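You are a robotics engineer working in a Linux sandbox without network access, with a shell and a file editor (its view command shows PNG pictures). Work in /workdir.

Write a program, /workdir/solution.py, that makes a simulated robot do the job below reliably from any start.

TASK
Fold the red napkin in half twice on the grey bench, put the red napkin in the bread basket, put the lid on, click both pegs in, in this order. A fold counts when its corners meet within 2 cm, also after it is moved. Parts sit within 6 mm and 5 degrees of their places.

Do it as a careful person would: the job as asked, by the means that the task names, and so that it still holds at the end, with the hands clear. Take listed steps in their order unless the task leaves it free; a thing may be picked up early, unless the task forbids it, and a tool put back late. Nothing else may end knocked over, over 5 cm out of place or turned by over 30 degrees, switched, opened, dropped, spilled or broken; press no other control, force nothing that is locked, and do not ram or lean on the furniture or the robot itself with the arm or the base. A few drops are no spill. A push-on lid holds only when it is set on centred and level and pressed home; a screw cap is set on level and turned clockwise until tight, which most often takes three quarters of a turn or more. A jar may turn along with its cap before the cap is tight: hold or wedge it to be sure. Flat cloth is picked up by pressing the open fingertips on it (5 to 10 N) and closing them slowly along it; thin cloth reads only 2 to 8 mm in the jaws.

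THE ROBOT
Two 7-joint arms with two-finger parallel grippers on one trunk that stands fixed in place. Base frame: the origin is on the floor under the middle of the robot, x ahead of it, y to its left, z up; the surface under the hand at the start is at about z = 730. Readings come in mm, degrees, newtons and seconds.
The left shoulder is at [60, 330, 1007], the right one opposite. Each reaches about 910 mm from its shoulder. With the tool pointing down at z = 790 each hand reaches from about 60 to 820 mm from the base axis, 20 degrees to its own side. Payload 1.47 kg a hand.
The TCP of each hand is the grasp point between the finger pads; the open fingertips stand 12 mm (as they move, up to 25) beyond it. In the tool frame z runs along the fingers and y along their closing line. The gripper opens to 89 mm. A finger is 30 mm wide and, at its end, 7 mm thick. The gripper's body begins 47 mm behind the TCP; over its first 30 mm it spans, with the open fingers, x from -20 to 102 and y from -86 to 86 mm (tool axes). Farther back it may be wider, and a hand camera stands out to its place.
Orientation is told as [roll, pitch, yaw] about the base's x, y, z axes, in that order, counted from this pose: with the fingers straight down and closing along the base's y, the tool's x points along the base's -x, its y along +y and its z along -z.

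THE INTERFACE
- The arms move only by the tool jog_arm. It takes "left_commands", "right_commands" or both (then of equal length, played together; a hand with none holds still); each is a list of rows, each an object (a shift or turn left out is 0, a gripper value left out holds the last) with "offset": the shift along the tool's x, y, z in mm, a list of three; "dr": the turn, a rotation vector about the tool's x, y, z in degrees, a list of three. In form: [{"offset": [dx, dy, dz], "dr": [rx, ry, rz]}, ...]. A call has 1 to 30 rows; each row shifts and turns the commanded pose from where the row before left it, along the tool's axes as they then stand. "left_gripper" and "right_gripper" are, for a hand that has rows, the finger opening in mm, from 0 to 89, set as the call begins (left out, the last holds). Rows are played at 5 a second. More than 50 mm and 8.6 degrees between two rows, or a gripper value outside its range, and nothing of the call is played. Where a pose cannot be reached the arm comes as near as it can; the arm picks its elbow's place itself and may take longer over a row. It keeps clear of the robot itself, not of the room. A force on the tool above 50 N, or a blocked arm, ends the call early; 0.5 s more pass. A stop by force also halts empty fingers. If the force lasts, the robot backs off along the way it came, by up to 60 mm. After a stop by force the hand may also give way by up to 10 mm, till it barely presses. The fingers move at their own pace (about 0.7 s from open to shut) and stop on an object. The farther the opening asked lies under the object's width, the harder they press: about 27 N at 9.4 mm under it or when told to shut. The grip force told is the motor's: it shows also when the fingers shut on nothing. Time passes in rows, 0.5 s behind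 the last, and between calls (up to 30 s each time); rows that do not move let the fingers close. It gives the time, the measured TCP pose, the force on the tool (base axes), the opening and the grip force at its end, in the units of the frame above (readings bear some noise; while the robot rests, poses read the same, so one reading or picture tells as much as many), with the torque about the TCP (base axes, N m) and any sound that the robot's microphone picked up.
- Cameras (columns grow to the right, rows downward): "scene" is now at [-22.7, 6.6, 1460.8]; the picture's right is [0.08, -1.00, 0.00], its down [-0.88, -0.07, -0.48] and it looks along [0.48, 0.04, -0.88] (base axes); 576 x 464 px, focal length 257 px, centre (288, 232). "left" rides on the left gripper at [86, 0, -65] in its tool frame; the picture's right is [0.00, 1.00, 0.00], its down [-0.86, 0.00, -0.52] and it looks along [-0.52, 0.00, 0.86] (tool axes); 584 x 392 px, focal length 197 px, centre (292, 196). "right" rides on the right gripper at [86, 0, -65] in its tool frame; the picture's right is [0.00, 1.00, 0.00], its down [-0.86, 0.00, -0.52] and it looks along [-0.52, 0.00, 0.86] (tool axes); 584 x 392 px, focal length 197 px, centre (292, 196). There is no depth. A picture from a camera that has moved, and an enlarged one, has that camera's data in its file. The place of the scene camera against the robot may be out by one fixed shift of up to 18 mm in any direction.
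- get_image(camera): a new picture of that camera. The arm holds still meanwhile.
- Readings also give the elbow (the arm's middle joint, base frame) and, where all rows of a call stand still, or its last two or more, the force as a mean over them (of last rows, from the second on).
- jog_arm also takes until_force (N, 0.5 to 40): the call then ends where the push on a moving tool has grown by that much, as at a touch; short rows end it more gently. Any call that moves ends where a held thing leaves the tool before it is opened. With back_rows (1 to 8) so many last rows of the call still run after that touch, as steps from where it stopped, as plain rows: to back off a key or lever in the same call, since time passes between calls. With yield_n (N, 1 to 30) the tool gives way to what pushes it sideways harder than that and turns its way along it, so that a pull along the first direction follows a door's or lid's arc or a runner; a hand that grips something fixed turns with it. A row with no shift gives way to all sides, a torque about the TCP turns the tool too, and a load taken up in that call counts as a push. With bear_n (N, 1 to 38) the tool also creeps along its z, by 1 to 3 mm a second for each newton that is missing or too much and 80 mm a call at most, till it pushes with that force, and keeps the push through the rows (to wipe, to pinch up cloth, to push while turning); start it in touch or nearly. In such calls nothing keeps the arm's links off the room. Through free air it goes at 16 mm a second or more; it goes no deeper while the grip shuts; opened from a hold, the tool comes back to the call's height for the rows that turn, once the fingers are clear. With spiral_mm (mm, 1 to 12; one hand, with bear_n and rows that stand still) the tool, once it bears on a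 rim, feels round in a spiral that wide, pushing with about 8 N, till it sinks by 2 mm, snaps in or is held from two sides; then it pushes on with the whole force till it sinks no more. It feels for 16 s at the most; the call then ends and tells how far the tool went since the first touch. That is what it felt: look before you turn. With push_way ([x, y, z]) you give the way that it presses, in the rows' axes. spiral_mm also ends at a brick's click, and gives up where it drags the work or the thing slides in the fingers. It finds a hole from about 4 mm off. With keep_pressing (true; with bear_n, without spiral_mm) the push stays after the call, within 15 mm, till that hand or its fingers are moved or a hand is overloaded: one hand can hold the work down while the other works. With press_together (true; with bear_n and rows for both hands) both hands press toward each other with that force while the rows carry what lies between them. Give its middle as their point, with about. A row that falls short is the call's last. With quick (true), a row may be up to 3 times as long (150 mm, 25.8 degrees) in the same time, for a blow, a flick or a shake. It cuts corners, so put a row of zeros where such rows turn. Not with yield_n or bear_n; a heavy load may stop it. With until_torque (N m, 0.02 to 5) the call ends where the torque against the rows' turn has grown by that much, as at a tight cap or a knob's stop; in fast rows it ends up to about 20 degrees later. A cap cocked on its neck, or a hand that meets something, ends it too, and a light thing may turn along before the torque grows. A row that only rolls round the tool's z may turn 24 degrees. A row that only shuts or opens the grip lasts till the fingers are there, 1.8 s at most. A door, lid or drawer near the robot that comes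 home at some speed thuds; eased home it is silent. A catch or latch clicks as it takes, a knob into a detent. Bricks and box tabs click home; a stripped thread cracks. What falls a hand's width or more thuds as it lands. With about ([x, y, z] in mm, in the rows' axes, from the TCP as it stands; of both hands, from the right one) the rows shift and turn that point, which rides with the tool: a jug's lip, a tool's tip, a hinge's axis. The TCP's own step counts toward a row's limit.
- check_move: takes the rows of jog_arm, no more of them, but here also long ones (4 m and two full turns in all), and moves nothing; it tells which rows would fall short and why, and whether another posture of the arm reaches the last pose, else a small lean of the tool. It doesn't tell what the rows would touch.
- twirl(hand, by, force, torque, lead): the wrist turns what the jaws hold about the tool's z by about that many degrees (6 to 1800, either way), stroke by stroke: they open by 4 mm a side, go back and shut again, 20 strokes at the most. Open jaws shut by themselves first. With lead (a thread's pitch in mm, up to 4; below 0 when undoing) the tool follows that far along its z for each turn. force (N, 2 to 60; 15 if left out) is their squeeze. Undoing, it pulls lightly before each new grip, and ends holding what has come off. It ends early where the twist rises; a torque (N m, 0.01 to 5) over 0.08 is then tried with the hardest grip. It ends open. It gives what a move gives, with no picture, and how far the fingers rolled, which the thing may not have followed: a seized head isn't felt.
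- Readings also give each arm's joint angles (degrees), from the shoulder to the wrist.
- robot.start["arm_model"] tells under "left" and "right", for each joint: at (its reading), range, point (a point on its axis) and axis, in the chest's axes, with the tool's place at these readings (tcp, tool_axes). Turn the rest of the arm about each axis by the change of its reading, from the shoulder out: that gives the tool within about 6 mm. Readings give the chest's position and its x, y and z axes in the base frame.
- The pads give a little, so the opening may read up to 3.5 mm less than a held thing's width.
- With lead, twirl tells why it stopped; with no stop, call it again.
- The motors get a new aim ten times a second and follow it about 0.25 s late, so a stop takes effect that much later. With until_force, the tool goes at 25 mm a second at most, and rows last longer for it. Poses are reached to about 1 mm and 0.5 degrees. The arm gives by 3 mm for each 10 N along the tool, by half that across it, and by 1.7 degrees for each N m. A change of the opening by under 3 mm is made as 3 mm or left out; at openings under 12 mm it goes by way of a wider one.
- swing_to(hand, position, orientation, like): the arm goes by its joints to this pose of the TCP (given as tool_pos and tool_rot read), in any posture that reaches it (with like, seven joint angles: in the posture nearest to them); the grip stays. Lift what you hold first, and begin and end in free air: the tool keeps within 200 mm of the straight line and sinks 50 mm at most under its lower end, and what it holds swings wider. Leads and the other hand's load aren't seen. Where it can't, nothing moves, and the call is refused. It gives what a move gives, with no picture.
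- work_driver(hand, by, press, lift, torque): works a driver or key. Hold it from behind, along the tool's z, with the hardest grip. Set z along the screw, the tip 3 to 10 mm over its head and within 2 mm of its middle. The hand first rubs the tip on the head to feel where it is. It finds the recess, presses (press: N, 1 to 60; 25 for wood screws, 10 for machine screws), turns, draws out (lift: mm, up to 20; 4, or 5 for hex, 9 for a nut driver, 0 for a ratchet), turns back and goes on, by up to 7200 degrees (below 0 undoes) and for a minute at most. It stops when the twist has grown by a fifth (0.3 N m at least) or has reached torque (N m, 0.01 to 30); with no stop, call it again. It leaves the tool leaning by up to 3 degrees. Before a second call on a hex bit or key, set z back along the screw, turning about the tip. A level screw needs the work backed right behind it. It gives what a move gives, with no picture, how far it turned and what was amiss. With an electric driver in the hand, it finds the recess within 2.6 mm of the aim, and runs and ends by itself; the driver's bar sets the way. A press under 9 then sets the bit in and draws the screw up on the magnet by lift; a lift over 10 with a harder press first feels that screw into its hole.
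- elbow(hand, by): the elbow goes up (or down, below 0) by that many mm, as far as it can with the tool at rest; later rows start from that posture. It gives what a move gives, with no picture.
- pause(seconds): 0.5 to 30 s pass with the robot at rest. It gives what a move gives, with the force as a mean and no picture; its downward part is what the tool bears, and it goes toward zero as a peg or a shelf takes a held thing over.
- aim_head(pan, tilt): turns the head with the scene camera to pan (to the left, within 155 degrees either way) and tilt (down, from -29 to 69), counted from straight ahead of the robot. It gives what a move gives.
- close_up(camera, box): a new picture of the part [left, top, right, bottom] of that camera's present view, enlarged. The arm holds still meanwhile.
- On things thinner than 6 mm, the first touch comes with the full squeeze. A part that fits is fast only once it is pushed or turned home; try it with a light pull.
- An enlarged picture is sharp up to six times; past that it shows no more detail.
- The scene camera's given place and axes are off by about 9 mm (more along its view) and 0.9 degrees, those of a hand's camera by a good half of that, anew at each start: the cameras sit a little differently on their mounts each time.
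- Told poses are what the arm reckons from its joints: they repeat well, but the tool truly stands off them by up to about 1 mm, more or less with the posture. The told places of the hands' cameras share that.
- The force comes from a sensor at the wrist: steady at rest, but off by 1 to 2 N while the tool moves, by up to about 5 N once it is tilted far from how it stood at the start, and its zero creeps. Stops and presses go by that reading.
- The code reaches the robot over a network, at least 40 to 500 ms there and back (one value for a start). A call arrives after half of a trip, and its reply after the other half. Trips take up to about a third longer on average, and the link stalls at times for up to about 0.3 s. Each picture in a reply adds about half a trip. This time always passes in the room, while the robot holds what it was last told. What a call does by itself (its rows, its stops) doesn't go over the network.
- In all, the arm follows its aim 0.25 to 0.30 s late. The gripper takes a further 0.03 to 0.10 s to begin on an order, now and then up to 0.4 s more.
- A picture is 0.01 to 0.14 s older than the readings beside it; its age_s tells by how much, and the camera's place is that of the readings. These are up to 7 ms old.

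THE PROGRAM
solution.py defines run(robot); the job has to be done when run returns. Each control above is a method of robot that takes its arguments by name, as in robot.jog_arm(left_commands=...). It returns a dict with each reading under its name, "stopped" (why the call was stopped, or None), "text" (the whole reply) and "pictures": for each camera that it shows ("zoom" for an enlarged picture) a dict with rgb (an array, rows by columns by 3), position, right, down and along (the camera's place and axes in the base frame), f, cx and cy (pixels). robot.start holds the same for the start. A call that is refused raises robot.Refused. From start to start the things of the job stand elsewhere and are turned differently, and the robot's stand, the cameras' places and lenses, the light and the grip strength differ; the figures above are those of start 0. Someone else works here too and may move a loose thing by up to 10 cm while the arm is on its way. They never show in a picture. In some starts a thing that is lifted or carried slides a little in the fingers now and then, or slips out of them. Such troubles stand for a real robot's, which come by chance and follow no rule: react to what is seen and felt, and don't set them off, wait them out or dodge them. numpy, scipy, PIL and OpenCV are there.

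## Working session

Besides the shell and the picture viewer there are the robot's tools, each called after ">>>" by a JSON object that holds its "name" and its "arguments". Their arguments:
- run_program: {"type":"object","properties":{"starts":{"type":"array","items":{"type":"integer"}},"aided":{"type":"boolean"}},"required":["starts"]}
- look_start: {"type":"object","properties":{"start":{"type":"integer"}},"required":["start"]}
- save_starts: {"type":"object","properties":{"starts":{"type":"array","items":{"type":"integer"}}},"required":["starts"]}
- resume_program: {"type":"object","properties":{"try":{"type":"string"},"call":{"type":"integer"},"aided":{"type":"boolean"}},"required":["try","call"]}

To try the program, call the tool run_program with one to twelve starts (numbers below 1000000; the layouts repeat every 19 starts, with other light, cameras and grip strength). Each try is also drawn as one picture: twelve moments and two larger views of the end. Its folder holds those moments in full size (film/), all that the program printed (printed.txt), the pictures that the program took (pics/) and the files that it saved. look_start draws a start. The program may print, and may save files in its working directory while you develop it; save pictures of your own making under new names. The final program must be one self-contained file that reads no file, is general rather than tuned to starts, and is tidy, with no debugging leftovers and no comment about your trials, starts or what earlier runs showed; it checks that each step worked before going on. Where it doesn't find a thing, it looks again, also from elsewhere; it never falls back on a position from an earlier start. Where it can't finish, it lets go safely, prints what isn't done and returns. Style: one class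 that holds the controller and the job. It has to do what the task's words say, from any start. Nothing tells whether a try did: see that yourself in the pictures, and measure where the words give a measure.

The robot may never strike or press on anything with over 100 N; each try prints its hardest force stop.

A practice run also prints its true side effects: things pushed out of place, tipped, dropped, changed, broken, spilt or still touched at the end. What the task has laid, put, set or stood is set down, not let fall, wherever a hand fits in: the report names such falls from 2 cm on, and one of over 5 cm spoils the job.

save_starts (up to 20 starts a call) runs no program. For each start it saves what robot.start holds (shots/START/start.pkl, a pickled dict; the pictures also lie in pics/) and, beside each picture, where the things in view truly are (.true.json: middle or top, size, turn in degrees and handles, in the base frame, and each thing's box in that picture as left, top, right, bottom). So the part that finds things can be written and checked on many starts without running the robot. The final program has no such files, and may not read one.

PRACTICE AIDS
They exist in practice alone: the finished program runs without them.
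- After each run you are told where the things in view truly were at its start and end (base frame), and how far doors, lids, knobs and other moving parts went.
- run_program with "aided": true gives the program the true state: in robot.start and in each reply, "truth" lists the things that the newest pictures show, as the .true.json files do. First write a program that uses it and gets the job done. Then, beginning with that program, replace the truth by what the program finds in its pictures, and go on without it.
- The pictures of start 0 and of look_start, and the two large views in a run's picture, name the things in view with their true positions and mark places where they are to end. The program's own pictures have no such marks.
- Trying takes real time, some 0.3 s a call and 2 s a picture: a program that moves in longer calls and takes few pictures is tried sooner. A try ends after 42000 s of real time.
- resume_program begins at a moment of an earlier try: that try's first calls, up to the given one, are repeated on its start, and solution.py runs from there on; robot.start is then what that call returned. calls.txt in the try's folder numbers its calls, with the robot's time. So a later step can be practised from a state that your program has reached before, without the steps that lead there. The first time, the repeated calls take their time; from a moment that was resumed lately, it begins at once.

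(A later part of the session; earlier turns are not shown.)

```bash
cd /workdir; cat src/f_cloth.py
```

```text
    # ------------------------------------------------------------ room for the napkin

    def plan_zone(self):
        """Choose the middle of the square on which the napkin is spread, between the basket and the lid."""
        xy, near = self.bench_grid(4.).xy.reshape(-1, 2), self.wall - BENCH_DEPTH
        right = xy[weave_distance(xy, self.basket) < 0, 1].max()
        left = xy[weave_distance(xy, self.lid) < 0, 1].min()
        x, y = max(near + 185, 370 + near / 2), max(right + 195, min(0, left - 230))
        if self.rack and self.rack.centre[1] - 46 < y + 195:
            y = max(self.rack.centre[1] - 241, (right + self.rack.centre[1] - 46) / 2)
        self.zone = at((x, y))
        self.lane = xy[(abs(xy[:, 1] - y) < 205) & (xy[:, 0] < x + 270)][::7]

    def view_napkin(self):
        """Map the napkin from above, wherever it lies."""
        centre = at(self.heap.mean(0)) if len(self.heap) else self.zone
        for _ in range(3):
            hand = hand_for(centre)
            other = HANDS[hand == 'left']
            self.travel({hand: self.viewpoint(hand, centre, 480), other: self.rest_pose(other)}, settle=2)
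            view, grid = self.picture(hand, centre, 245), make_grid(centre, (290, 250), 1.2)
            napkin = map_napkin(view, grid)
            if napkin and napkin.whole:
                self.heap = grid.xy[napkin.mask][::40]
                self.note_pegs(view, grid)
                return napkin
            points = find_napkin(self.picture(hand), self.bench_grid())
            if not len(points):
                break
            centre = at((points.min(0) + points.max(0)) / 2)
        raise RuntimeError('the napkin is not seen')

    def clear_zone(self, napkin):
        """Move one thing that is in the napkin's way, if there is any. Gives whether there was."""
        if weave_distance(self.lane, self.lid).min() < 0:
            spot = self.free_spot(['left'], 168, lambda xy: np.linalg.norm(xy - self.lid.centre[:2], axis=1), [self.lid], 135, 170)
            if spot is not None:
                self.measure_lid('left')
                self.carry_lid('left', spot)
                return True
        room = lambda peg, points: np.linalg.norm(points - peg.centre[:2], axis=1).min()
        pegs = [peg for peg in self.pegs if room(peg, self.lane) < 35 or room(peg, self.heap) < 50]
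        if not pegs:
            return False
        peg = max(pegs, key=lambda peg: room(peg, self.heap))
        if room(peg, self.heap) < 32:
            self.uncover(napkin, peg)
            return True
        hand = 'left' if norm((peg.centre - SHOULDER['left'])[:2]) < 690 or peg.centre[1] > 0 else 'right'
        peg = self.examine(hand, peg)
        if not peg.whole:
            self.lay_peg(hand, peg)
            return True
        spot = self.free_spot([hand], 48, lambda xy: np.linalg.norm(xy - peg.centre[:2], axis=1), [peg], 80, 150)
        if spot is None:
            raise RuntimeError('there is no room for a peg')
        self.move_peg(hand, peg, spot)
        return True

    def uncover(self, napkin, peg):
        """Lift the napkin off a peg that it touches."""
        away = unit(napkin.centre - at(peg.centre))
        inner = self.heap[np.linalg.norm(self.heap - peg.centre[:2], axis=1) > 55]
        place = at(inner[np.argmin(np.linalg.norm(inner - (peg.centre + 45 * away)[:2], axis=1))])
        hand = 'left' if place[1] > -20 else 'right'
        pose = min((self.cloth_pose(hand, place, bearing(away) + turn) for turn in (0, 180)), key=lambda pose: self.strain(hand, pose, 50))
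        self.make_room(hand, place)
        self.pinch({hand: pose}, 50, 8)
        self.go({hand: [shifted(pose, UP * 60 + 25 * away), shifted(pose, UP * 60 + 85 * away), shifted(pose, UP * 25 + 95 * away)]}, step=25.)
        self.let_go(hand, 60, 90.)

    # ------------------------------------------------------------ holding cloth

    def cloth_pose(self, hand, place, yaw, leans=(), uneven=2.):
        """A pose with both fingertips about level that leans at least as far as each of leans says."""
        pose = self.aim(hand, place, yaw, 50, uneven)
        lean = pose.lean
        for least in leans:
            lean = lean + max(0, norm(least) - lean @ unit(least)) * unit(least)
        return make_pose(place, pose.yaw, lean)

    def press(self, poses, opening, force):
        """Set the fingertips on the napkin and bear on it."""
        low = {hand: skimming(pose, opening, 2) for hand, pose in poses.items()}
        self.travel({hand: shifted(pose, UP * 22) for hand, pose in low.items()}, grip=opening, height=95.)
        self.move(low, step=6., until_force=force)
        for _ in range(5):
            self.hold(poses, 2, bear_n=force)
            if all(self.force(hand)[2] > force / 2 for hand in poses):
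                break

    def pinch(self, poses, opening, force):
        """Press the open fingertips on the napkin and close them along it."""
        self.press(poses, opening, force)
        if self.hold(poses, 1, grip=0, bear_n=force, limit=True):
            self.hold(poses, 1, grip=0, bear_n=force)
        self.taken.update(poses)
        self.move({hand: shifted(self.pose(hand), UP * 12) for hand in poses})
        if not all(.6 < self.opening(hand) < 17 for hand in poses):
            raise RuntimeError('the napkin was not caught')

    def pair_poses(self, centre, height, gap, askew, turn=0., pitch=0., uneven=40.):
        """Both hands side by side about centre, facing along turn, the fingers pitched that way.

        They close across the line between them, cameras outside, but for the turn that askew gives for each.
        """
        ways = {hand: -SIDE[hand] * heading(turn + 90) for hand in HANDS}
        return {hand: self.cloth_pose(hand, at(centre - way * gap / 2, height), bearing(way) + askew[hand],
                                      [lean_apart(gap) * way, pitch * heading(turn)], uneven) for hand, way in ways.items()}

    def both(self, stations, **options):
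        """Take both hands through pairs of poses."""
        self.go({hand: [station[hand] for station in stations] for hand in HANDS}, within=25., **options)

    # ------------------------------------------------------------ spreading the napkin

    def pair_grips(self, holds):
        """Ways for both hands to take two holds, with their costs."""
        places = [hold.place if hold.inward is None else hold.place + 20 * hold.corner * hold.way + 10 * hold.inward for hold in holds]
        line = places[0] - places[1]
        turn, gap = wrap(bearing(line) - 90), norm(line)
        if abs(turn) > 105 or min(place[0] for place in places) < self.wall - BENCH_DEPTH + 15:
            return
        for flipped in [()] + [('left',), ('right',)] * (gap > 225) + [HANDS] * (gap > 290):
            cost, poses, turned = .2 * max(0, abs(turn) - 55) + 3 * len(flipped), {}, {}
            for hand, hold, place in zip(HANDS, holds, places):
                turned[hand] = -SIDE[hand] * 180 * (hand in flipped)
                square, middle = 180 + SIDE[hand] * 90 + turn, bearing(outward(hand, place)) + 180
                bent, most = wrap(bearing(hold.way) - square), np.clip(gap - 110, 15, 65)
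                yaw = np.clip(square + np.clip(bent, -most, most) + turned[hand], middle - 160, middle + 160)
                poses[hand] = self.cloth_pose(hand, place, yaw, [lean_apart(gap) * heading(yaw - turned[hand])])
                cost += .5 * abs(square + bent + turned[hand] - yaw) + self.strain(hand, shifted(poses[hand], UP * 3), 50)
                cost += 3 * max(0, abs(square - turn + turned[hand] - 180 + SIDE[hand] * 30) - 160)
            left, right = (hull(poses[hand], 50) @ unit(line) for hand in HANDS)
            cost += 5 * max(0, 10 - left.min() + right.max())
            spare = sum(20 if hold.corner else 17 for hold in holds)
            yield cost, SimpleNamespace(poses=poses, askew=turned, reach=NAPKIN - 4 - spare, edge=holds[0].inward is not None)

    def choose_holds(self, napkin, doubt):
        """The best grip to lift the napkin with, and the way along x to lay it.

        That way keeps the same face down. An edge that led the last time is passed over; doubt adds chance.
        """
        choices = []
        for merit, holds in sorted(find_holds(napkin), key=lambda pair: -pair[0])[:25]:
            merit += doubt * self.chance.random()
            for a, b in (holds, holds[::-1]):
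                way = 1 if (napkin.centre - a.place) @ across(a.place - b.place) > 0 else -1
                again = way == self.way and unit(a.place - b.place)[1] > .8
                choices += [(merit - cost - 25 * again, grip, way) for cost, grip in self.pair_grips((a, b))]
        if not choices:
            raise RuntimeError('the napkin shows no places to lift it by')
        return max(choices, key=lambda choice: choice[0])[1:]

    def spread(self, napkin, doubt):
        """Lift the napkin with both hands, draw it taut and lay it out with a long drag."""
        grip, way = self.choose_holds(napkin, doubt)
        gap = norm(grip.poses['left'].tip - grip.poses['right'].tip)
        pair = lambda x, height, gap: self.pair_poses(vec(x, self.zone[1], 0), height, gap, grip.askew)
        length = NAPKIN - 10 + 35 * (gap < 230)
        end = max(self.zone[0] + (190 if grip.edge else 150) * way, self.wall - BENCH_DEPTH + (30 if grip.edge else 70))
        start, top = np.clip(end - way * (length + 70), 270, min(790, self.wall - 110)), length + 20
        self.pinch(grip.poses, 50, 8)
        lifted = pair(start, top, gap)
        stations = [{hand: self.hover(hand, self.pose(hand), 50, 0) for hand in HANDS}]
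        for share in (.25, .5, .75):
            stations.append({hand: self.hover(hand, between(stations[0][hand], lifted[hand], share), 0, 0) for hand in HANDS})
            apart = stations[-1]['left'].tip - stations[-1]['right'].tip
            for hand in HANDS:
                stations[-1][hand].tip += SIDE[hand] * (gap * unit(apart) - apart) / 2
        self.heap, self.way = self.zone[None, :2], way
        self.both(stations + [lifted], step=35.)
        if gap < grip.reach - 8 and all(self.opening(hand) > .6 for hand in HANDS):
            self.move(pair(start, top, grip.reach + 6), step=10., until_force=3.5)
            gap = min(norm(self.pose('left').tip - self.pose('right').tip) - 3, grip.reach)
        else:
            self.hold(HANDS, 4)
        path = (start + way * 50, top - 35), (start + way * (top - 60), 45), (end, 14)
        self.both([pair(x, height, gap) for x, height in path], step=35.)
        self.hold(HANDS, 1, grip=60)
        self.both([pair(end + way * 10, 70, gap)])

    def smooth(self, napkin, way):
        """Press on one edge of the napkin and draw it that way along x, which rolls out what lies folded under it."""
        inner = napkin.grid.xy[morph(napkin.mask, cv2.MORPH_ERODE, 14 / napkin.grid.step)]
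        ends = {hand: inner[np.argmax(inner @ vec(way, SIDE[hand] * .5))] for hand in HANDS}
        line = ends['left'] - ends['right']
        places = {hand: inner[np.argmin(np.linalg.norm(inner - ends[hand] + SIDE[hand] * .12 * line - vec(5 * way, 0), axis=1))] for hand in HANDS}
        line, middle = at(places['left']) - at(places['right']), at(places['left'] + places['right']) * vec(.5, .5, 1)
        goal = middle + vec(100 * way, np.clip(self.zone[1] - napkin.centre[1], -20, 20), 0)
        goal[0] = np.clip(goal[0], self.wall - BENCH_DEPTH + 20, min(self.wall - 100, 830))
        pair = lambda middle, line: self.pair_poses(middle, 0, norm(line), dict.fromkeys(HANDS, 0), bearing(line) - 90)
        first, last = pair(middle, line), pair(goal, norm(line) * unit(line * vec(.4, 1, 0)))
        if line[1] < 130 or abs(line[0]) > 90 or any(self.strain(hand, poses[hand], 0) > 30 for poses in (first, last) for hand in HANDS):
            return
        self.press(first, 0, 4)
        self.move({hand: shifted(self.pose(hand), last[hand].tip - first[hand].tip) for hand in HANDS}, step=12., bear_n=4)
        self.go({hand: self.hover(hand, self.pose(hand), 50, 0) for hand in HANDS}, within=25.)
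        self.heap = self.zone[None, :2]

    # ------------------------------------------------------------ folding

    def crowding(self, points):
        """How badly cloth at these points would meet things or leave the bench (0: not at all)."""
        room = np.min([self.clearance(points), points[:, 0] - self.wall + BENCH_DEPTH, self.wall - points[:, 0]], 0)
        return 4 * max(0, 15 - room.min())

    def lay_fold(self, poses, wanted, turn, askew, pitch):
        """Lift the napkin by the ridge that both hands hold, and lay both halves down together.

        The fold leads, against the way turn, and the napkin's middle ends near the place wanted.
        """
        def laid(goal, along, height, share=1.):
            return self.pair_poses(goal - along * heading(turn), height, gap, askew, turn, pitch * share)

        def cost(goal):
            stations = laid(goal, -140, 170, .4), laid(goal, -5, 45), laid(goal, end, low), laid(goal, 95, low, .7)
            return (.1 * norm(goal - wanted) + self.crowding(goal + swept)
                    + sum(self.strain(hand, pose, wide) for poses in stations for hand, pose in poses.items()))

        left, right = (at(poses[hand].tip) for hand in HANDS)
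        gap, centre, first = norm(left - right), (left + right) / 2, wrap(bearing(left - right) - 90)
        wide, hang, end = 44 - pitch / 3.5, (NAPKIN - RIDGE) / 2, 88 - RIDGE / 2
        low = max(10, 7 + max(BENCH_Z - hull(pose, wide)[:, 2].min() for pose in laid(wanted, end, 0).values()))
        swept = np.array([u * heading(turn) + v * (gap / 2 + 25) * heading(turn + 90)
                          for u in range(-90, 140, 20) for v in np.linspace(-1, 1, 15)])
        goal = min((wanted + vec(x, y, 0) for x in range(-100, 61, 20) for y in range(-60, 61, 20)), key=cost)
        start = goal + 140 * heading(turn)
        stations = [self.pair_poses(centre + share * (start - centre), hang + 34, gap, askew, first + share * (turn - first))
                    for share in (0, .33, .67, 1)]
        self.heap = goal[None, :2]
        self.both([{hand: shifted(pose, UP * 100) for hand, pose in poses.items()}] + stations, step=25., settle=4)
        self.hanging()
        path = (-135, hang + 14, .4), (-85, hang - 16, .7), (end - 70, 45), (end - 25, max(30, low)), (end, low)
        self.both([laid(goal, *step) for step in path], step=25.)
        self.hold(HANDS, 1, grip=wide)
        self.both([laid(goal, 95, low, .7), laid(goal, 105, 80, .3)], step=20.)

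    def hanging(self):
        if min(self.opening(hand) for hand in HANDS) < .6:
            raise RuntimeError('the napkin slipped out')

    def ridge_poses(self, left, right, askew):
        """Both hands closing across the line through two places on the bench."""
        return self.pair_poses((left + right) / 2, 0, norm(left - right), askew, wrap(bearing(left - right) - 90), uneven=2.)

    def fold_once(self, middles):
        """Pinch up the middle line of the spread napkin and fold it there."""
        askew = {'left': -180, 'right': 0}
        poses = self.ridge_poses(*(middles[hand].place + 20 * middles[hand].way for hand in HANDS), askew)
        self.pinch(poses, RIDGE, 8)
        self.lay_fold(poses, self.zone + vec(10, 0, 0), FIRST_FOLD, askew, 0)

    def fold_again(self, napkin):
        """Fold the halved napkin across its middle.

        A pinch takes both layers only where they are joined. So the right hand pinches the fold and draws
        it aside, which raises a ridge in both layers, and the left hand closes on the open end of that ridge.
        """
        centre, way, _ = bounding_box(napkin, FIRST_FOLD)
        u, v = (napkin.outline - centre[:2]) @ way[:2], (napkin.outline - centre[:2]) @ across(way)[:2]
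        fold, rim = (np.median(u[(abs(v) < 40) & (side * u > 0)]) for side in (-1, 1))
        askew = dict.fromkeys(HANDS, 0)
        poses = self.ridge_poses(centre + (rim - 27) * way, centre + (fold + 22) * way, askew)
        self.make_room('right', poses['right'].tip)
        self.pinch({'right': poses['right']}, RIDGE, 12)
        low = {'left': skimming(poses['left'], 0, 14), 'right': shifted(poses['right'], UP * 15)}
        self.travel({'left': shifted(low['left'], UP * 20)}, grip=RIDGE)
        self.both([low, {hand: shifted(pose, -38 * way) for hand, pose in low.items()}], step=10., settle=1)
        self.hold(['left'], 1, grip=0)
        poses = {hand: shifted(pose, -38 * way) for hand, pose in poses.items()}
        self.taken.update(poses)
        self.lay_fold(poses, self.zone + vec(85, 0, 0), 0, askew, 40)

    # ------------------------------------------------------------ into the basket, and out of it

    def put_napkin(self, napkin):
        """Scoop up the closed corner of the twice folded napkin, and draw it over a corner of the basket into it."""
        centre, way, sizes = bounding_box(napkin, 0)
        out = -unit(way + across(way))
        place = centre - (sizes[0] / 2 - 4) * way - (sizes[1] / 2 - 4) * across(way) - 27 * out
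        basket, options = self.basket.centre, []
        for entry in (heading(self.basket.yaw + turn) for turn in (45, 135, 225, 315)):
            toward = bearing(basket - 215 * entry - place)
            bends = wrap(toward - bearing(out)), wrap(bearing(entry) - toward)
            for flip in (0, 180):
                pick = self.cloth_pose('right', place, bearing(out) + flip)
                aim = lambda along, height, entry=entry, yaw=pick.yaw + sum(bends): self.aim('right', at(basket + along * entry, height), yaw, 89)
                cost = abs(bends[0]) + abs(bends[1]) + 400 * (abs(aim(0, 0).yaw - pick.yaw - sum(bends)) > 1)
                cost += self.strain('right', shifted(pick, UP * 3), 89) + sum(self.strain('right', aim(*step), 30, [self.basket]) for step in ((-215, 105), (105, 25)))
                options.append((cost, pick, aim))
        _, pick, aim = min(options, key=lambda option: option[0])
        self.make_room('right', place)
        self.pinch({'right': pick}, 89, 8)
        self.go({'right': [shifted(pick, UP * 40 + 15 * out), aim(-215, 105), aim(-60, 90)]}, step=22.)
        self.heap = basket[None, :2]
        self.go({'right': [aim(60, 45), aim(108, 25), aim(95, 10)]}, step=18.)
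        self.let_go('right', 50, 90.)

    def fetch_napkin(self, napkin):
        """Bring a napkin that lies in or on the basket back to the bench."""
        inner = napkin.grid.xy[morph(napkin.mask, cv2.MORPH_ERODE, 12 / napkin.grid.step)][::7]
        depth = box_distance(inner, self.basket.centre, self.basket.yaw, (BASKET_INNER, BASKET_INNER))
        place = at(inner[np.argmax(np.minimum(abs(depth + 10), 70) - 20 * (depth > 0) + .02 * inner[:, 1])])
        inside = weave_distance(place, self.basket) < 0
        poses = [self.cloth_pose('right', at(place, 4 * inside), self.basket.yaw + turn) for turn in (0, 90, 180, 270)]
        pose = min(poses, key=lambda pose: self.strain('right', shifted(pose, UP * 3), 50, [self.basket] * int(inside))
                   + .1 * wrist_yaw('right', place, pose.yaw)[1])
        self.make_room('right', self.zone + vec(0, 60, 0))
        self.pinch({'right': pose}, 50, 8)
        self.taken['right'] = self.cloth_pose('right', self.zone, pose.yaw)
        stations = [self.hover('right', pose, 150, 0), self.aim('right', at(self.zone + vec(100, -40, 0), 330), pose.yaw),
                    self.aim('right', at(self.zone + vec(60, 0, 0), 200), pose.yaw), self.aim('right', at(self.zone - vec(70, 0, 0), 18), pose.yaw)]
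        self.heap = self.zone[None, :2]
        self.go({'right': stations}, step=30., within=25.)
        self.let_go('right', 60, 90.)
```

```bash
cd /workdir; cat src/e_rigid.py src/g_job.py
```

```text
    # ------------------------------------------------------------ the lid

    def set_down(self, hand, pose, early=14., late=5., force=4.):
        """Lower what a hand holds till it touches, about at pose. Gives how far over pose that was."""
        self.travel({hand: shifted(pose, UP * early)}, height=early + pose.tip[2] - BENCH_Z)
        self.move({hand: shifted(pose, -UP * late)}, step=4., until_force=force)
        return self.pose(hand).tip[2] - pose.tip[2]

    def let_go(self, hand, opening, rise=60.):
        """Open a little and rise."""
        self.hold([hand], 1, grip=opening)
        pose = self.pose(hand)
        self.go({hand: [shifted(pose, -25 * pose.axes[:, 2]), self.hover(hand, pose, rise, opening)]}, step=25.)

    def take_knob(self, hand, pose, opening):
        """Come down on the lid's knob and close on it. Gives the pose at which it was taken."""
        self.go({hand: shifted(pose, UP * 22)}, grip=opening)
        if self.move({hand: pose}, step=6., until_force=8):
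            raise RuntimeError('the fingers landed on the knob')
        self.hold([hand], 1, grip=0)
        if not 12 < self.opening(hand) < 36:
            raise RuntimeError('the knob was missed')
        self.taken[hand] = self.pose(hand)
        return self.pose(hand)

    def carry_lid(self, hand, centre, yaw=None, level=0.):
        """Take the lid by its knob and set it down at centre, with its holes along yaw, so high over the bench."""
        lid = self.lid
        yaw = lid.yaw if yaw is None else yaw
        options = [(wrist_yaw(hand, lid.centre, lid.yaw + 90 + a), wrist_yaw(hand, centre, yaw + 90 + b))
                   for a in (0, 180) for b in (0, 180)]
        (pick_yaw, _), (put_yaw, _) = min(options, key=lambda o: max(o[0][1], o[1][1], 110) + .3 * abs(o[0][0] - o[1][0]))
        pick = self.aim(hand, at(lid.centre, KNOB_GRIP), pick_yaw, 50)
        self.travel({hand: shifted(pick, UP * 75)}, grip=50, settle=1)
        pair = find_hole_pair(self.picture(hand), lid.centre, TAB_TOP, LID_HOLE)
        if not pair or norm(pair.centre - lid.centre) > 8:
            raise RuntimeError('the lid is no longer where it was')
        held = self.take_knob(hand, shifted(pick, pair.centre - lid.centre), 50)
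        put = make_pose(at(centre, held.tip[2] - BENCH_Z + level), put_yaw, spin(UP * (put_yaw - pick_yaw)) @ held.lean)
        self.make_room(hand, centre)
        self.go({hand: shifted(held, UP * 75)}, step=20.)
        self.go({hand: make_pose(at(centre, KNOB_GRIP + 75), put.yaw, put.lean)}, step=30.)
        if self.opening(hand) < 12:
            raise RuntimeError('the lid slipped out')
        if self.set_down(hand, put, early=26.) > 7 and level:
            raise RuntimeError('the lid does not sink onto the basket')
        lid.centre, lid.yaw, lid.level = at(centre), yaw, level + TAB_TOP
        self.let_go(hand, 50)

    def lid_spot(self):
        """A place for the lid that both hands reach."""
        near = (self.basket.centre[:2] + vec(0, 330) + vec(self.wall - 380, 0)) / 2
        for room in (175, 160, 145):
            spot = self.free_spot(HANDS, room, lambda xy: np.linalg.norm(xy - near, axis=1), [self.lid], 140, 180)
            if spot is not None:
                return spot
        raise RuntimeError('there is no room to set the lid down')

    def measure_lid(self, hand):
        """Measure the lid. One that lies askew on something is set down flat instead."""
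        if self.locate(hand, self.lid):
            return
        views = [self.look(hand, at(self.lid.centre + vec(x, 0, 0), 50), 260, 330) for x in (-110, 20)]
        knobs = [find_knob(view, self.lid.centre, 170) for view in views]
        if any(knob is None for knob in knobs):
            raise RuntimeError("the lid's knob is not seen")
        knob, spot = meeting_point(views, knobs), self.lid_spot()
        pick = self.aim(hand, knob + UP * (KNOB_GRIP - KNOB_MIDDLE), bearing(outward(hand, knob)) + 180, 64)
        self.travel({hand: shifted(pick, UP * 50)}, grip=64)
        held = self.take_knob(hand, pick, 64)
        self.taken[hand] = make_pose(at(spot, KNOB_GRIP), held.yaw, held.lean)
        self.make_room(hand, spot)
        raise RuntimeError('the lid lies askew')

    # ------------------------------------------------------------ the pegs

    def examine(self, hand, peg):
        """Look at a peg from close above. Gives the peg as it lies now."""
        centre = peg.centre
        for _ in range(3):
            found = self.note_pegs(self.look(hand, centre, 60, 200, pitch=0., grip=40), make_grid(centre, 60, .5))
            if found and min(norm(peg.centre - centre) for peg in found) < 30:
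                return min(found, key=lambda peg: norm(peg.centre - centre))
            found = found or self.note_pegs(self.look(hand, centre, 190, 380), make_grid(centre, 190, 1.2))
            if not found:
                break
            centre = min((peg.centre for peg in found), key=lambda place: norm(place - centre))
        raise RuntimeError('a peg is no longer where it was')

    def peg_grips(self, hand, peg, by_pin=False):
        """Ways to take a lying peg as (cost, pose, opening), best first: across its head, or else by its ends."""
        kinds = [(offset, askew, 38 + abs(askew) / 4, abs(offset + 11) + abs(askew) / 2)
                 for offset in (-19, -11, -3, 3) for askew in (0, -12, 12)]
        kinds += [(0, 90 + askew, 58, 25 + abs(askew)) for askew in (0, -6, 6)]
        kinds = [(offset, turn + flip, opening, cost) for offset, turn, opening, cost in kinds for flip in (0, 180)]
        grips = []
        for offset, turn, opening, cost in [(PIN_GRIP, 180, 26, 0)] if by_pin else kinds:
            yaw = bearing(peg.way) + turn
            tip = at(peg.centre + offset * peg.way, 5)
            pitch = self.aim(hand, tip, yaw, opening, uneven=7.).lean @ heading(yaw)
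            pose = self.aim(hand, tip + .18 * pitch * heading(yaw), yaw, opening, uneven=7.)
            sink = min(fingertips(pose, width)[:, 2].min() for width in (opening, opening - 14)) - BENCH_Z - 1.5
            pose = shifted(pose, -UP * sink)
            cost += self.strain(hand, pose, opening, [peg]) + .03 * wrist_yaw(hand, pose.tip, yaw)[1]
            grips.append((cost + by_pin * 2 * norm(pose.lean), pose, opening))
        return sorted(grips, key=lambda grip: grip[0])

    def take_peg(self, hand, peg, pose, opening):
        """Close a hand on a lying peg. Gives the pose at which it was taken."""
        self.make_room(hand, pose.tip)
        self.travel({hand: shifted(pose, -pose.axes[:, 2] * 28)}, grip=opening, height=80.)
        if self.move({hand: pose}, step=6., until_force=8) and self.pose(hand).tip[2] > pose.tip[2] + 4:
            raise RuntimeError('the fingers landed on something beside the peg')
        self.hold([hand], 1, grip=40 if opening > 50 else 0)
        if not self.holding(hand):
            raise RuntimeError('the peg was missed')
        self.pegs = [other for other in self.pegs if other is not peg]
        self.taken[hand] = self.pose(hand)
        return self.pose(hand)

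    def move_peg(self, hand, peg, spot):
        """Bring a peg to spot, its pin away from the robot; one that lies by the wall is only drawn off it."""
        _, pose, opening = self.peg_grips(hand, peg)[0]
        held = self.take_peg(hand, peg, pose, opening)
        if opening > 50:
            spot, rotation = peg.centre - vec(85, 0, 0), np.eye(3)
            self.go({hand: shifted(held, vec(-85, 0, 1.5))}, step=12.)
        else:
            middle = bearing(outward(hand, spot)) + 180
            turns = [wrap(way - bearing(peg.way)) + lap for way in (0, 45, -45, 90) for lap in (-360, 0, 360)]
            turn = next((turn for turn in turns if abs(held.yaw + turn - middle) < 140), middle - held.yaw)
            rotation = spin(UP * turn)
            put = make_pose(at(spot, PEG_RADIUS) + rotation @ (held.tip - peg.centre), held.yaw + turn, rotation @ held.lean)
            self.make_room(hand, spot)
            self.travel({hand: shifted(put, UP * 10)}, height=self.headroom(held.tip, spot))
            if not self.holding(hand):
                raise RuntimeError('the peg slipped out')
            self.move({hand: shifted(put, -UP * 1.5)}, step=4., until_force=3)
        self.let_go(hand, opening)
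        self.pegs.append(SimpleNamespace(centre=at(spot, PEG_RADIUS), way=rotation @ peg.way, whole=True))
        return self.pegs[-1]

    def lay_peg(self, hand, peg):
        """Lay down a peg that stands on its head."""
        way = unit(at((self.wall - BENCH_DEPTH / 2, 0)) - at(peg.centre))
        pose = self.aim(hand, at(peg.centre, 8), bearing(way), 44)
        held = self.take_peg(hand, peg, pose, 44)
        tilted = make_pose(at(peg.centre + 40 * way, 22), held.yaw, -way * 45)
        self.go({hand: [shifted(held, UP * 25), shifted(tilted, UP * 12)]}, step=20.)
        self.move({hand: shifted(tilted, -UP * 12)}, step=4., until_force=3)
        self.let_go(hand, 44)

    def headroom(self, start, end):
        """How high fingertips have to pass between two places."""
        points = np.linspace(start, end, 30)
        return 105. if min(weave_distance(points, thing).min() for thing in (self.lid, self.basket)) < 70 else 38.

    def fetch_peg(self):
        """Take a loose peg by its pin with the left hand."""
        if not self.pegs:
            raise RuntimeError('no loose peg is seen')
        peg = min(self.pegs, key=lambda peg: self.peg_grips('left', peg, by_pin=True)[0][0])
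        for _ in range(5):
            hand = 'left' if peg.centre[1] > -100 else 'right'
            peg = self.examine(hand, peg)
            if not peg.whole:
                self.lay_peg(hand, peg)
                continue
            cost, pose, opening = self.peg_grips('left', peg, by_pin=True)[0]
            if hand == 'left' and cost < 12:
                return self.take_peg(hand, peg, pose, opening)
            near = (peg.centre[:2] + 2 * vec(self.wall - 320, 130)) / 3
            spot = self.free_spot({hand, 'left'}, 70, lambda xy: np.linalg.norm(xy - near, axis=1), [peg], edge=130, back=200)
            peg = self.move_peg(hand, peg, spot)
        raise RuntimeError('the peg does not lie so that its pin can be taken')

    def hand_over(self, insert, seat):
        """Pass the peg, held by its pin, to the right hand, so that it hangs upright at the pose insert."""
        head_way = unit((0, -1, 1))
        place = vec(min(self.wall - 300, 540), max(self.basket.centre[1] + 380, 40), BENCH_Z + 75)
        give = make_pose(place, 270, (0, -45, 0))
        top = place - give.axes[:, 2] * (PEG_RADIUS - 1.5) + head_way * (PIN_GRIP + PEG_LENGTH / 2)
        frame = tool_axes(180, (0, 45, 0)) @ tool_axes(insert.yaw).T
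        take = make_pose(top + frame @ (insert.tip - seat), *yaw_and_lean(frame @ insert.axes))
        take.yaw = wrist_yaw('right', take.tip, take.yaw)[0]
        self.travel({'left': give, 'right': shifted(take, head_way * 60)}, grip={'left': 0, 'right': 40}, height=75.)
        if not self.holding('left'):
            raise RuntimeError('the peg slipped out')
        self.go({'left': give, 'right': shifted(take, head_way * 22)}, settle=1)
        if self.move({'right': take}, step=6., until_force=6):
            raise RuntimeError('the right hand met the peg end on')
        self.hold(['right'], 1, grip=0)
        if not 14 < self.opening('right') < 25:
            raise RuntimeError('the right hand missed the peg')
        self.taken['right'] = make_pose(at(place + vec(0, -60, 0), 24), take.yaw, take.lean)
        self.peg_ready = True
        self.hold(['left'], 1, grip=40)
        self.go({'left': shifted(give, -give.axes[:, 2] * 60)}, step=20., settle=1)

    def hole_pose(self, hole, outside, height, opening):
        """The right hand's pose so far outside and over the top of a seated peg, closing along the lid's rim."""
        out = unit(at(hole) - self.basket.centre)
        poses = [self.aim('right', at(hole, PEG_TOP + height) + outside * out, bearing(way), opening) for way in (out, -out)]
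        return min(poses, key=lambda pose: self.strain('right', pose, opening, [self.basket, self.lid]))

    def stand_peg(self, index):
        """Stand a peg in one of the holes, through the lid's tab."""
        hole, sightings = self.seats[index], []
        if not self.holding('right'):
            self.fetch_peg()
            self.hand_over(self.hole_pose(hole, 3, -HEAD_GRIP, 40), at(hole, PEG_TOP))
        middle = bearing(outward('right', hole)) + 180
        for yaw in sorted((middle - 90, middle + 90), key=lambda yaw: abs(yaw - self.pose('right').yaw)):
            sightings += find_holes(self.look('right', hole, 35, 200, yaw, 0.), hole, BLOCK_TOP, BASKET_HOLE, 25)[:1]
        if len(sightings) < 2 or norm(sightings[0][1] - sightings[1][1]) > 8:
            raise RuntimeError('the hole for the peg is not seen')
        self.seats[index] = (sightings[0][1] + sightings[1][1]) / 2
        insert = self.hole_pose(self.seats[index], 3, -HEAD_GRIP, 40)
        self.travel({'right': shifted(insert, UP * 30)}, height=110., settle=1)
        if not self.holding('right'):
            raise RuntimeError('the peg slipped out')
        self.move({'right': shifted(insert, UP * 2)}, step=4., until_force=10)
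        if self.pose('right').tip[2] - insert.tip[2] > 11:
            self.hold(['right'], 3, bear_n=10, spiral_mm=4)
        pose = self.pose('right')
        if pose.tip[2] - insert.tip[2] > 11:
            self.go({'right': shifted(pose, UP * 30)}, step=15.)
            raise RuntimeError('the peg does not enter its hole')
        self.seats[index] += (pose.tip - insert.tip) * vec(1, 1, 0)
        self.peg_ready = False
        self.let_go('right', 40, 38.)

    def press_peg(self, index):
        """Click a standing peg home with closed fingers.

        A slow push would tip the basket, so the pushes are short, each a little deeper than the last.
        """
        pose = self.hole_pose(self.seats[index], 0, 0, 0)
        inward = -outward('right', pose.tip)
        self.hold(['right'], 1, grip=0)
        self.travel({'right': shifted(pose, UP * 18)}, height=PEG_TOP + 24, settle=1)
        for depth in (14, 21, 25, 29, 33, 37, 37, 0):
            if not self.move({'right': shifted(pose, -UP * 4)}, step=3., until_force=2):
                break
            top = self.pose('right')
            if top.tip[2] - pose.tip[2] < (4 if self.snaps > index else 1.5):
                self.go({'right': self.hover('right', pose, 50, 0)})
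                return
            if depth:
                self.move({'right': shifted(top, 2 * inward - 2.5 * UP)}, settle=1)
                top = self.pose('right')
                self.move({'right': [shifted(top, depth * (BEND * inward - UP)), shifted(top, 2.5 * UP - 2 * inward),
                                     shifted(top, 12 * UP - 2 * inward)]}, limit=True)
        raise RuntimeError('the peg does not click in')

    def peg_stands(self, index):
        """Whether a peg's head shows over one of the holes."""
        top = at(self.seats[index], PEG_TOP + 4)
        grid = make_grid(top, 40, .7)
        head = colours(*top_view(self.look('right', top, 50, 200, pitch=0.), grid, PEG_TOP + 4)).peg
        return head[np.linalg.norm(grid.xy - top[:2], axis=-1) < 12].mean() > .35

    # ------------------------------------------------------------ the job

    def advance_napkin(self):
        """Look at the napkin and do what it needs next. Gives whether it lies folded in the basket."""
        self.ease_arms()
        napkin, folds, self.folds = self.view_napkin(), self.folds, 0
        if weave_distance(self.heap, self.basket).min() < -12:
            self.stowed = folds == 3 and self.neat('stowed', napkin)
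            if not self.stowed:
                self.fetch_napkin(napkin)
        elif folds == 2 and self.neat('quarter', napkin):
            self.locate('right', self.basket)
            self.folds = 2
            self.put_napkin(napkin)
            self.folds = 3
        elif folds == 1 and self.neat('half', napkin):
            self.folds = 1
            self.fold_again(napkin)
            self.folds = 2
        elif not self.clear_zone(napkin):
            middles, fresh, self.fresh = find_middle_line(napkin), self.fresh, False
            if middles:
                self.fold_once(middles)
                self.folds, self.passes, self.way = 1, 0, None
            elif fresh and napkin.area > .6 * NAPKIN ** 2:
                self.smooth(napkin, -self.way)
            else:
                self.passes += 1
                self.spread(napkin, 20 * (self.passes > 4))
                self.fresh = True
        return self.stowed

    def put_lid(self):
        """Bring the lid onto the basket, by way of a place that both hands reach. Gives whether it is seated."""
        self.heap = self.lane = np.zeros((0, 2))
        self.ease_arms()
        if self.lid.level > TAB_TOP:
            self.measure_lid('right')
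            self.basket.centre, self.basket.yaw = self.lid.centre, self.lid.yaw
            self.seats = [at(hole, BLOCK_TOP) for hole in self.lid.holes]
            return True
        if norm((self.lid.centre - SHOULDER['right'])[:2]) > 690:
            self.measure_lid('left')
            self.carry_lid('left', self.lid_spot(), self.basket.yaw)
        else:
            if not self.locate('right', self.basket):
                raise RuntimeError("the basket's holes are not seen")
            self.measure_lid('right')
            self.carry_lid('right', self.basket.centre, self.basket.yaw, BLOCK_TOP)
        return False

    def click_peg(self, index):
        """Stand a peg in a hole, unless one stands there, and click it home."""
        self.ease_arms()
        if not (self.mishaps and not self.holding('right') and self.peg_stands(index)):
            self.stand_peg(index)
        self.press_peg(index)
        return True

    def put_back(self, hands):
        """Set down what these hands hold, where they took it, and open them."""
        homes = {hand: self.taken[hand] for hand in hands if hand in self.taken and self.opening(hand) > .6}
        self.taken = {hand: pose for hand, pose in self.taken.items() if hand not in hands}
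        if homes:
            self.travel({hand: shifted(pose, UP * 24) for hand, pose in homes.items()}, height=130.)
            self.move({hand: shifted(pose, UP * 1) for hand, pose in homes.items()}, step=5., until_force=4)
        self.hold(hands, 1, grip={hand: min(max(self.opening(hand) + 18, 40), 89) for hand in hands})
        self.go({hand: self.hover(hand, self.pose(hand), 60, 60) for hand in hands}, step=25., within=40.)

    def recover(self):
        """Empty the hands, but for a peg that is ready for its hole, and map the bench anew."""
        self.peg_ready = self.peg_ready and self.holding('right')
        if self.mount:
            self.put_back(HANDS[:1] if self.peg_ready else HANDS)
            self.rest(*HANDS)
            self.ease_arms()
        else:
            self.calibrate()
            for hand in HANDS:
                self.straighten(hand)
        self.survey((0, -50, 40)[self.mishaps % 3])
        if not self.stowed:
            self.plan_zone()
        self.lost = False

    def work(self, step, rounds):
        """Repeat a step till it says that its part is done, and recover from what goes wrong. Gives whether it is."""
        self.mishaps = 0
        for _ in range(rounds):
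            try:
                if self.lost:
                    self.recover()
                if step():
                    return True
            except (RuntimeError, self.robot.Refused) as trouble:
                print('Trying again:', trouble)
                self.lost, self.mishaps = True, self.mishaps + 1
        return False

    def run(self):
        parts = [('fold the napkin twice and put it in the basket', self.advance_napkin, 90), ('put the lid on', self.put_lid, 14),
                 ('click the first peg in', lambda: self.click_peg(0), 8), ('click the second peg in', lambda: self.click_peg(1), 8)]
        while parts and self.work(*parts[0][1:]):
            parts.pop(0)
        try:
            if parts:
                self.put_back(HANDS)
            self.rest(*HANDS)
        except (RuntimeError, self.robot.Refused) as trouble:
            print('The hands are not drawn back:', trouble)
        print('Not done: ' + '; '.join(part[0] for part in parts) if parts else 'The job is done.')


def run(robot):
    Job(robot).run()
```

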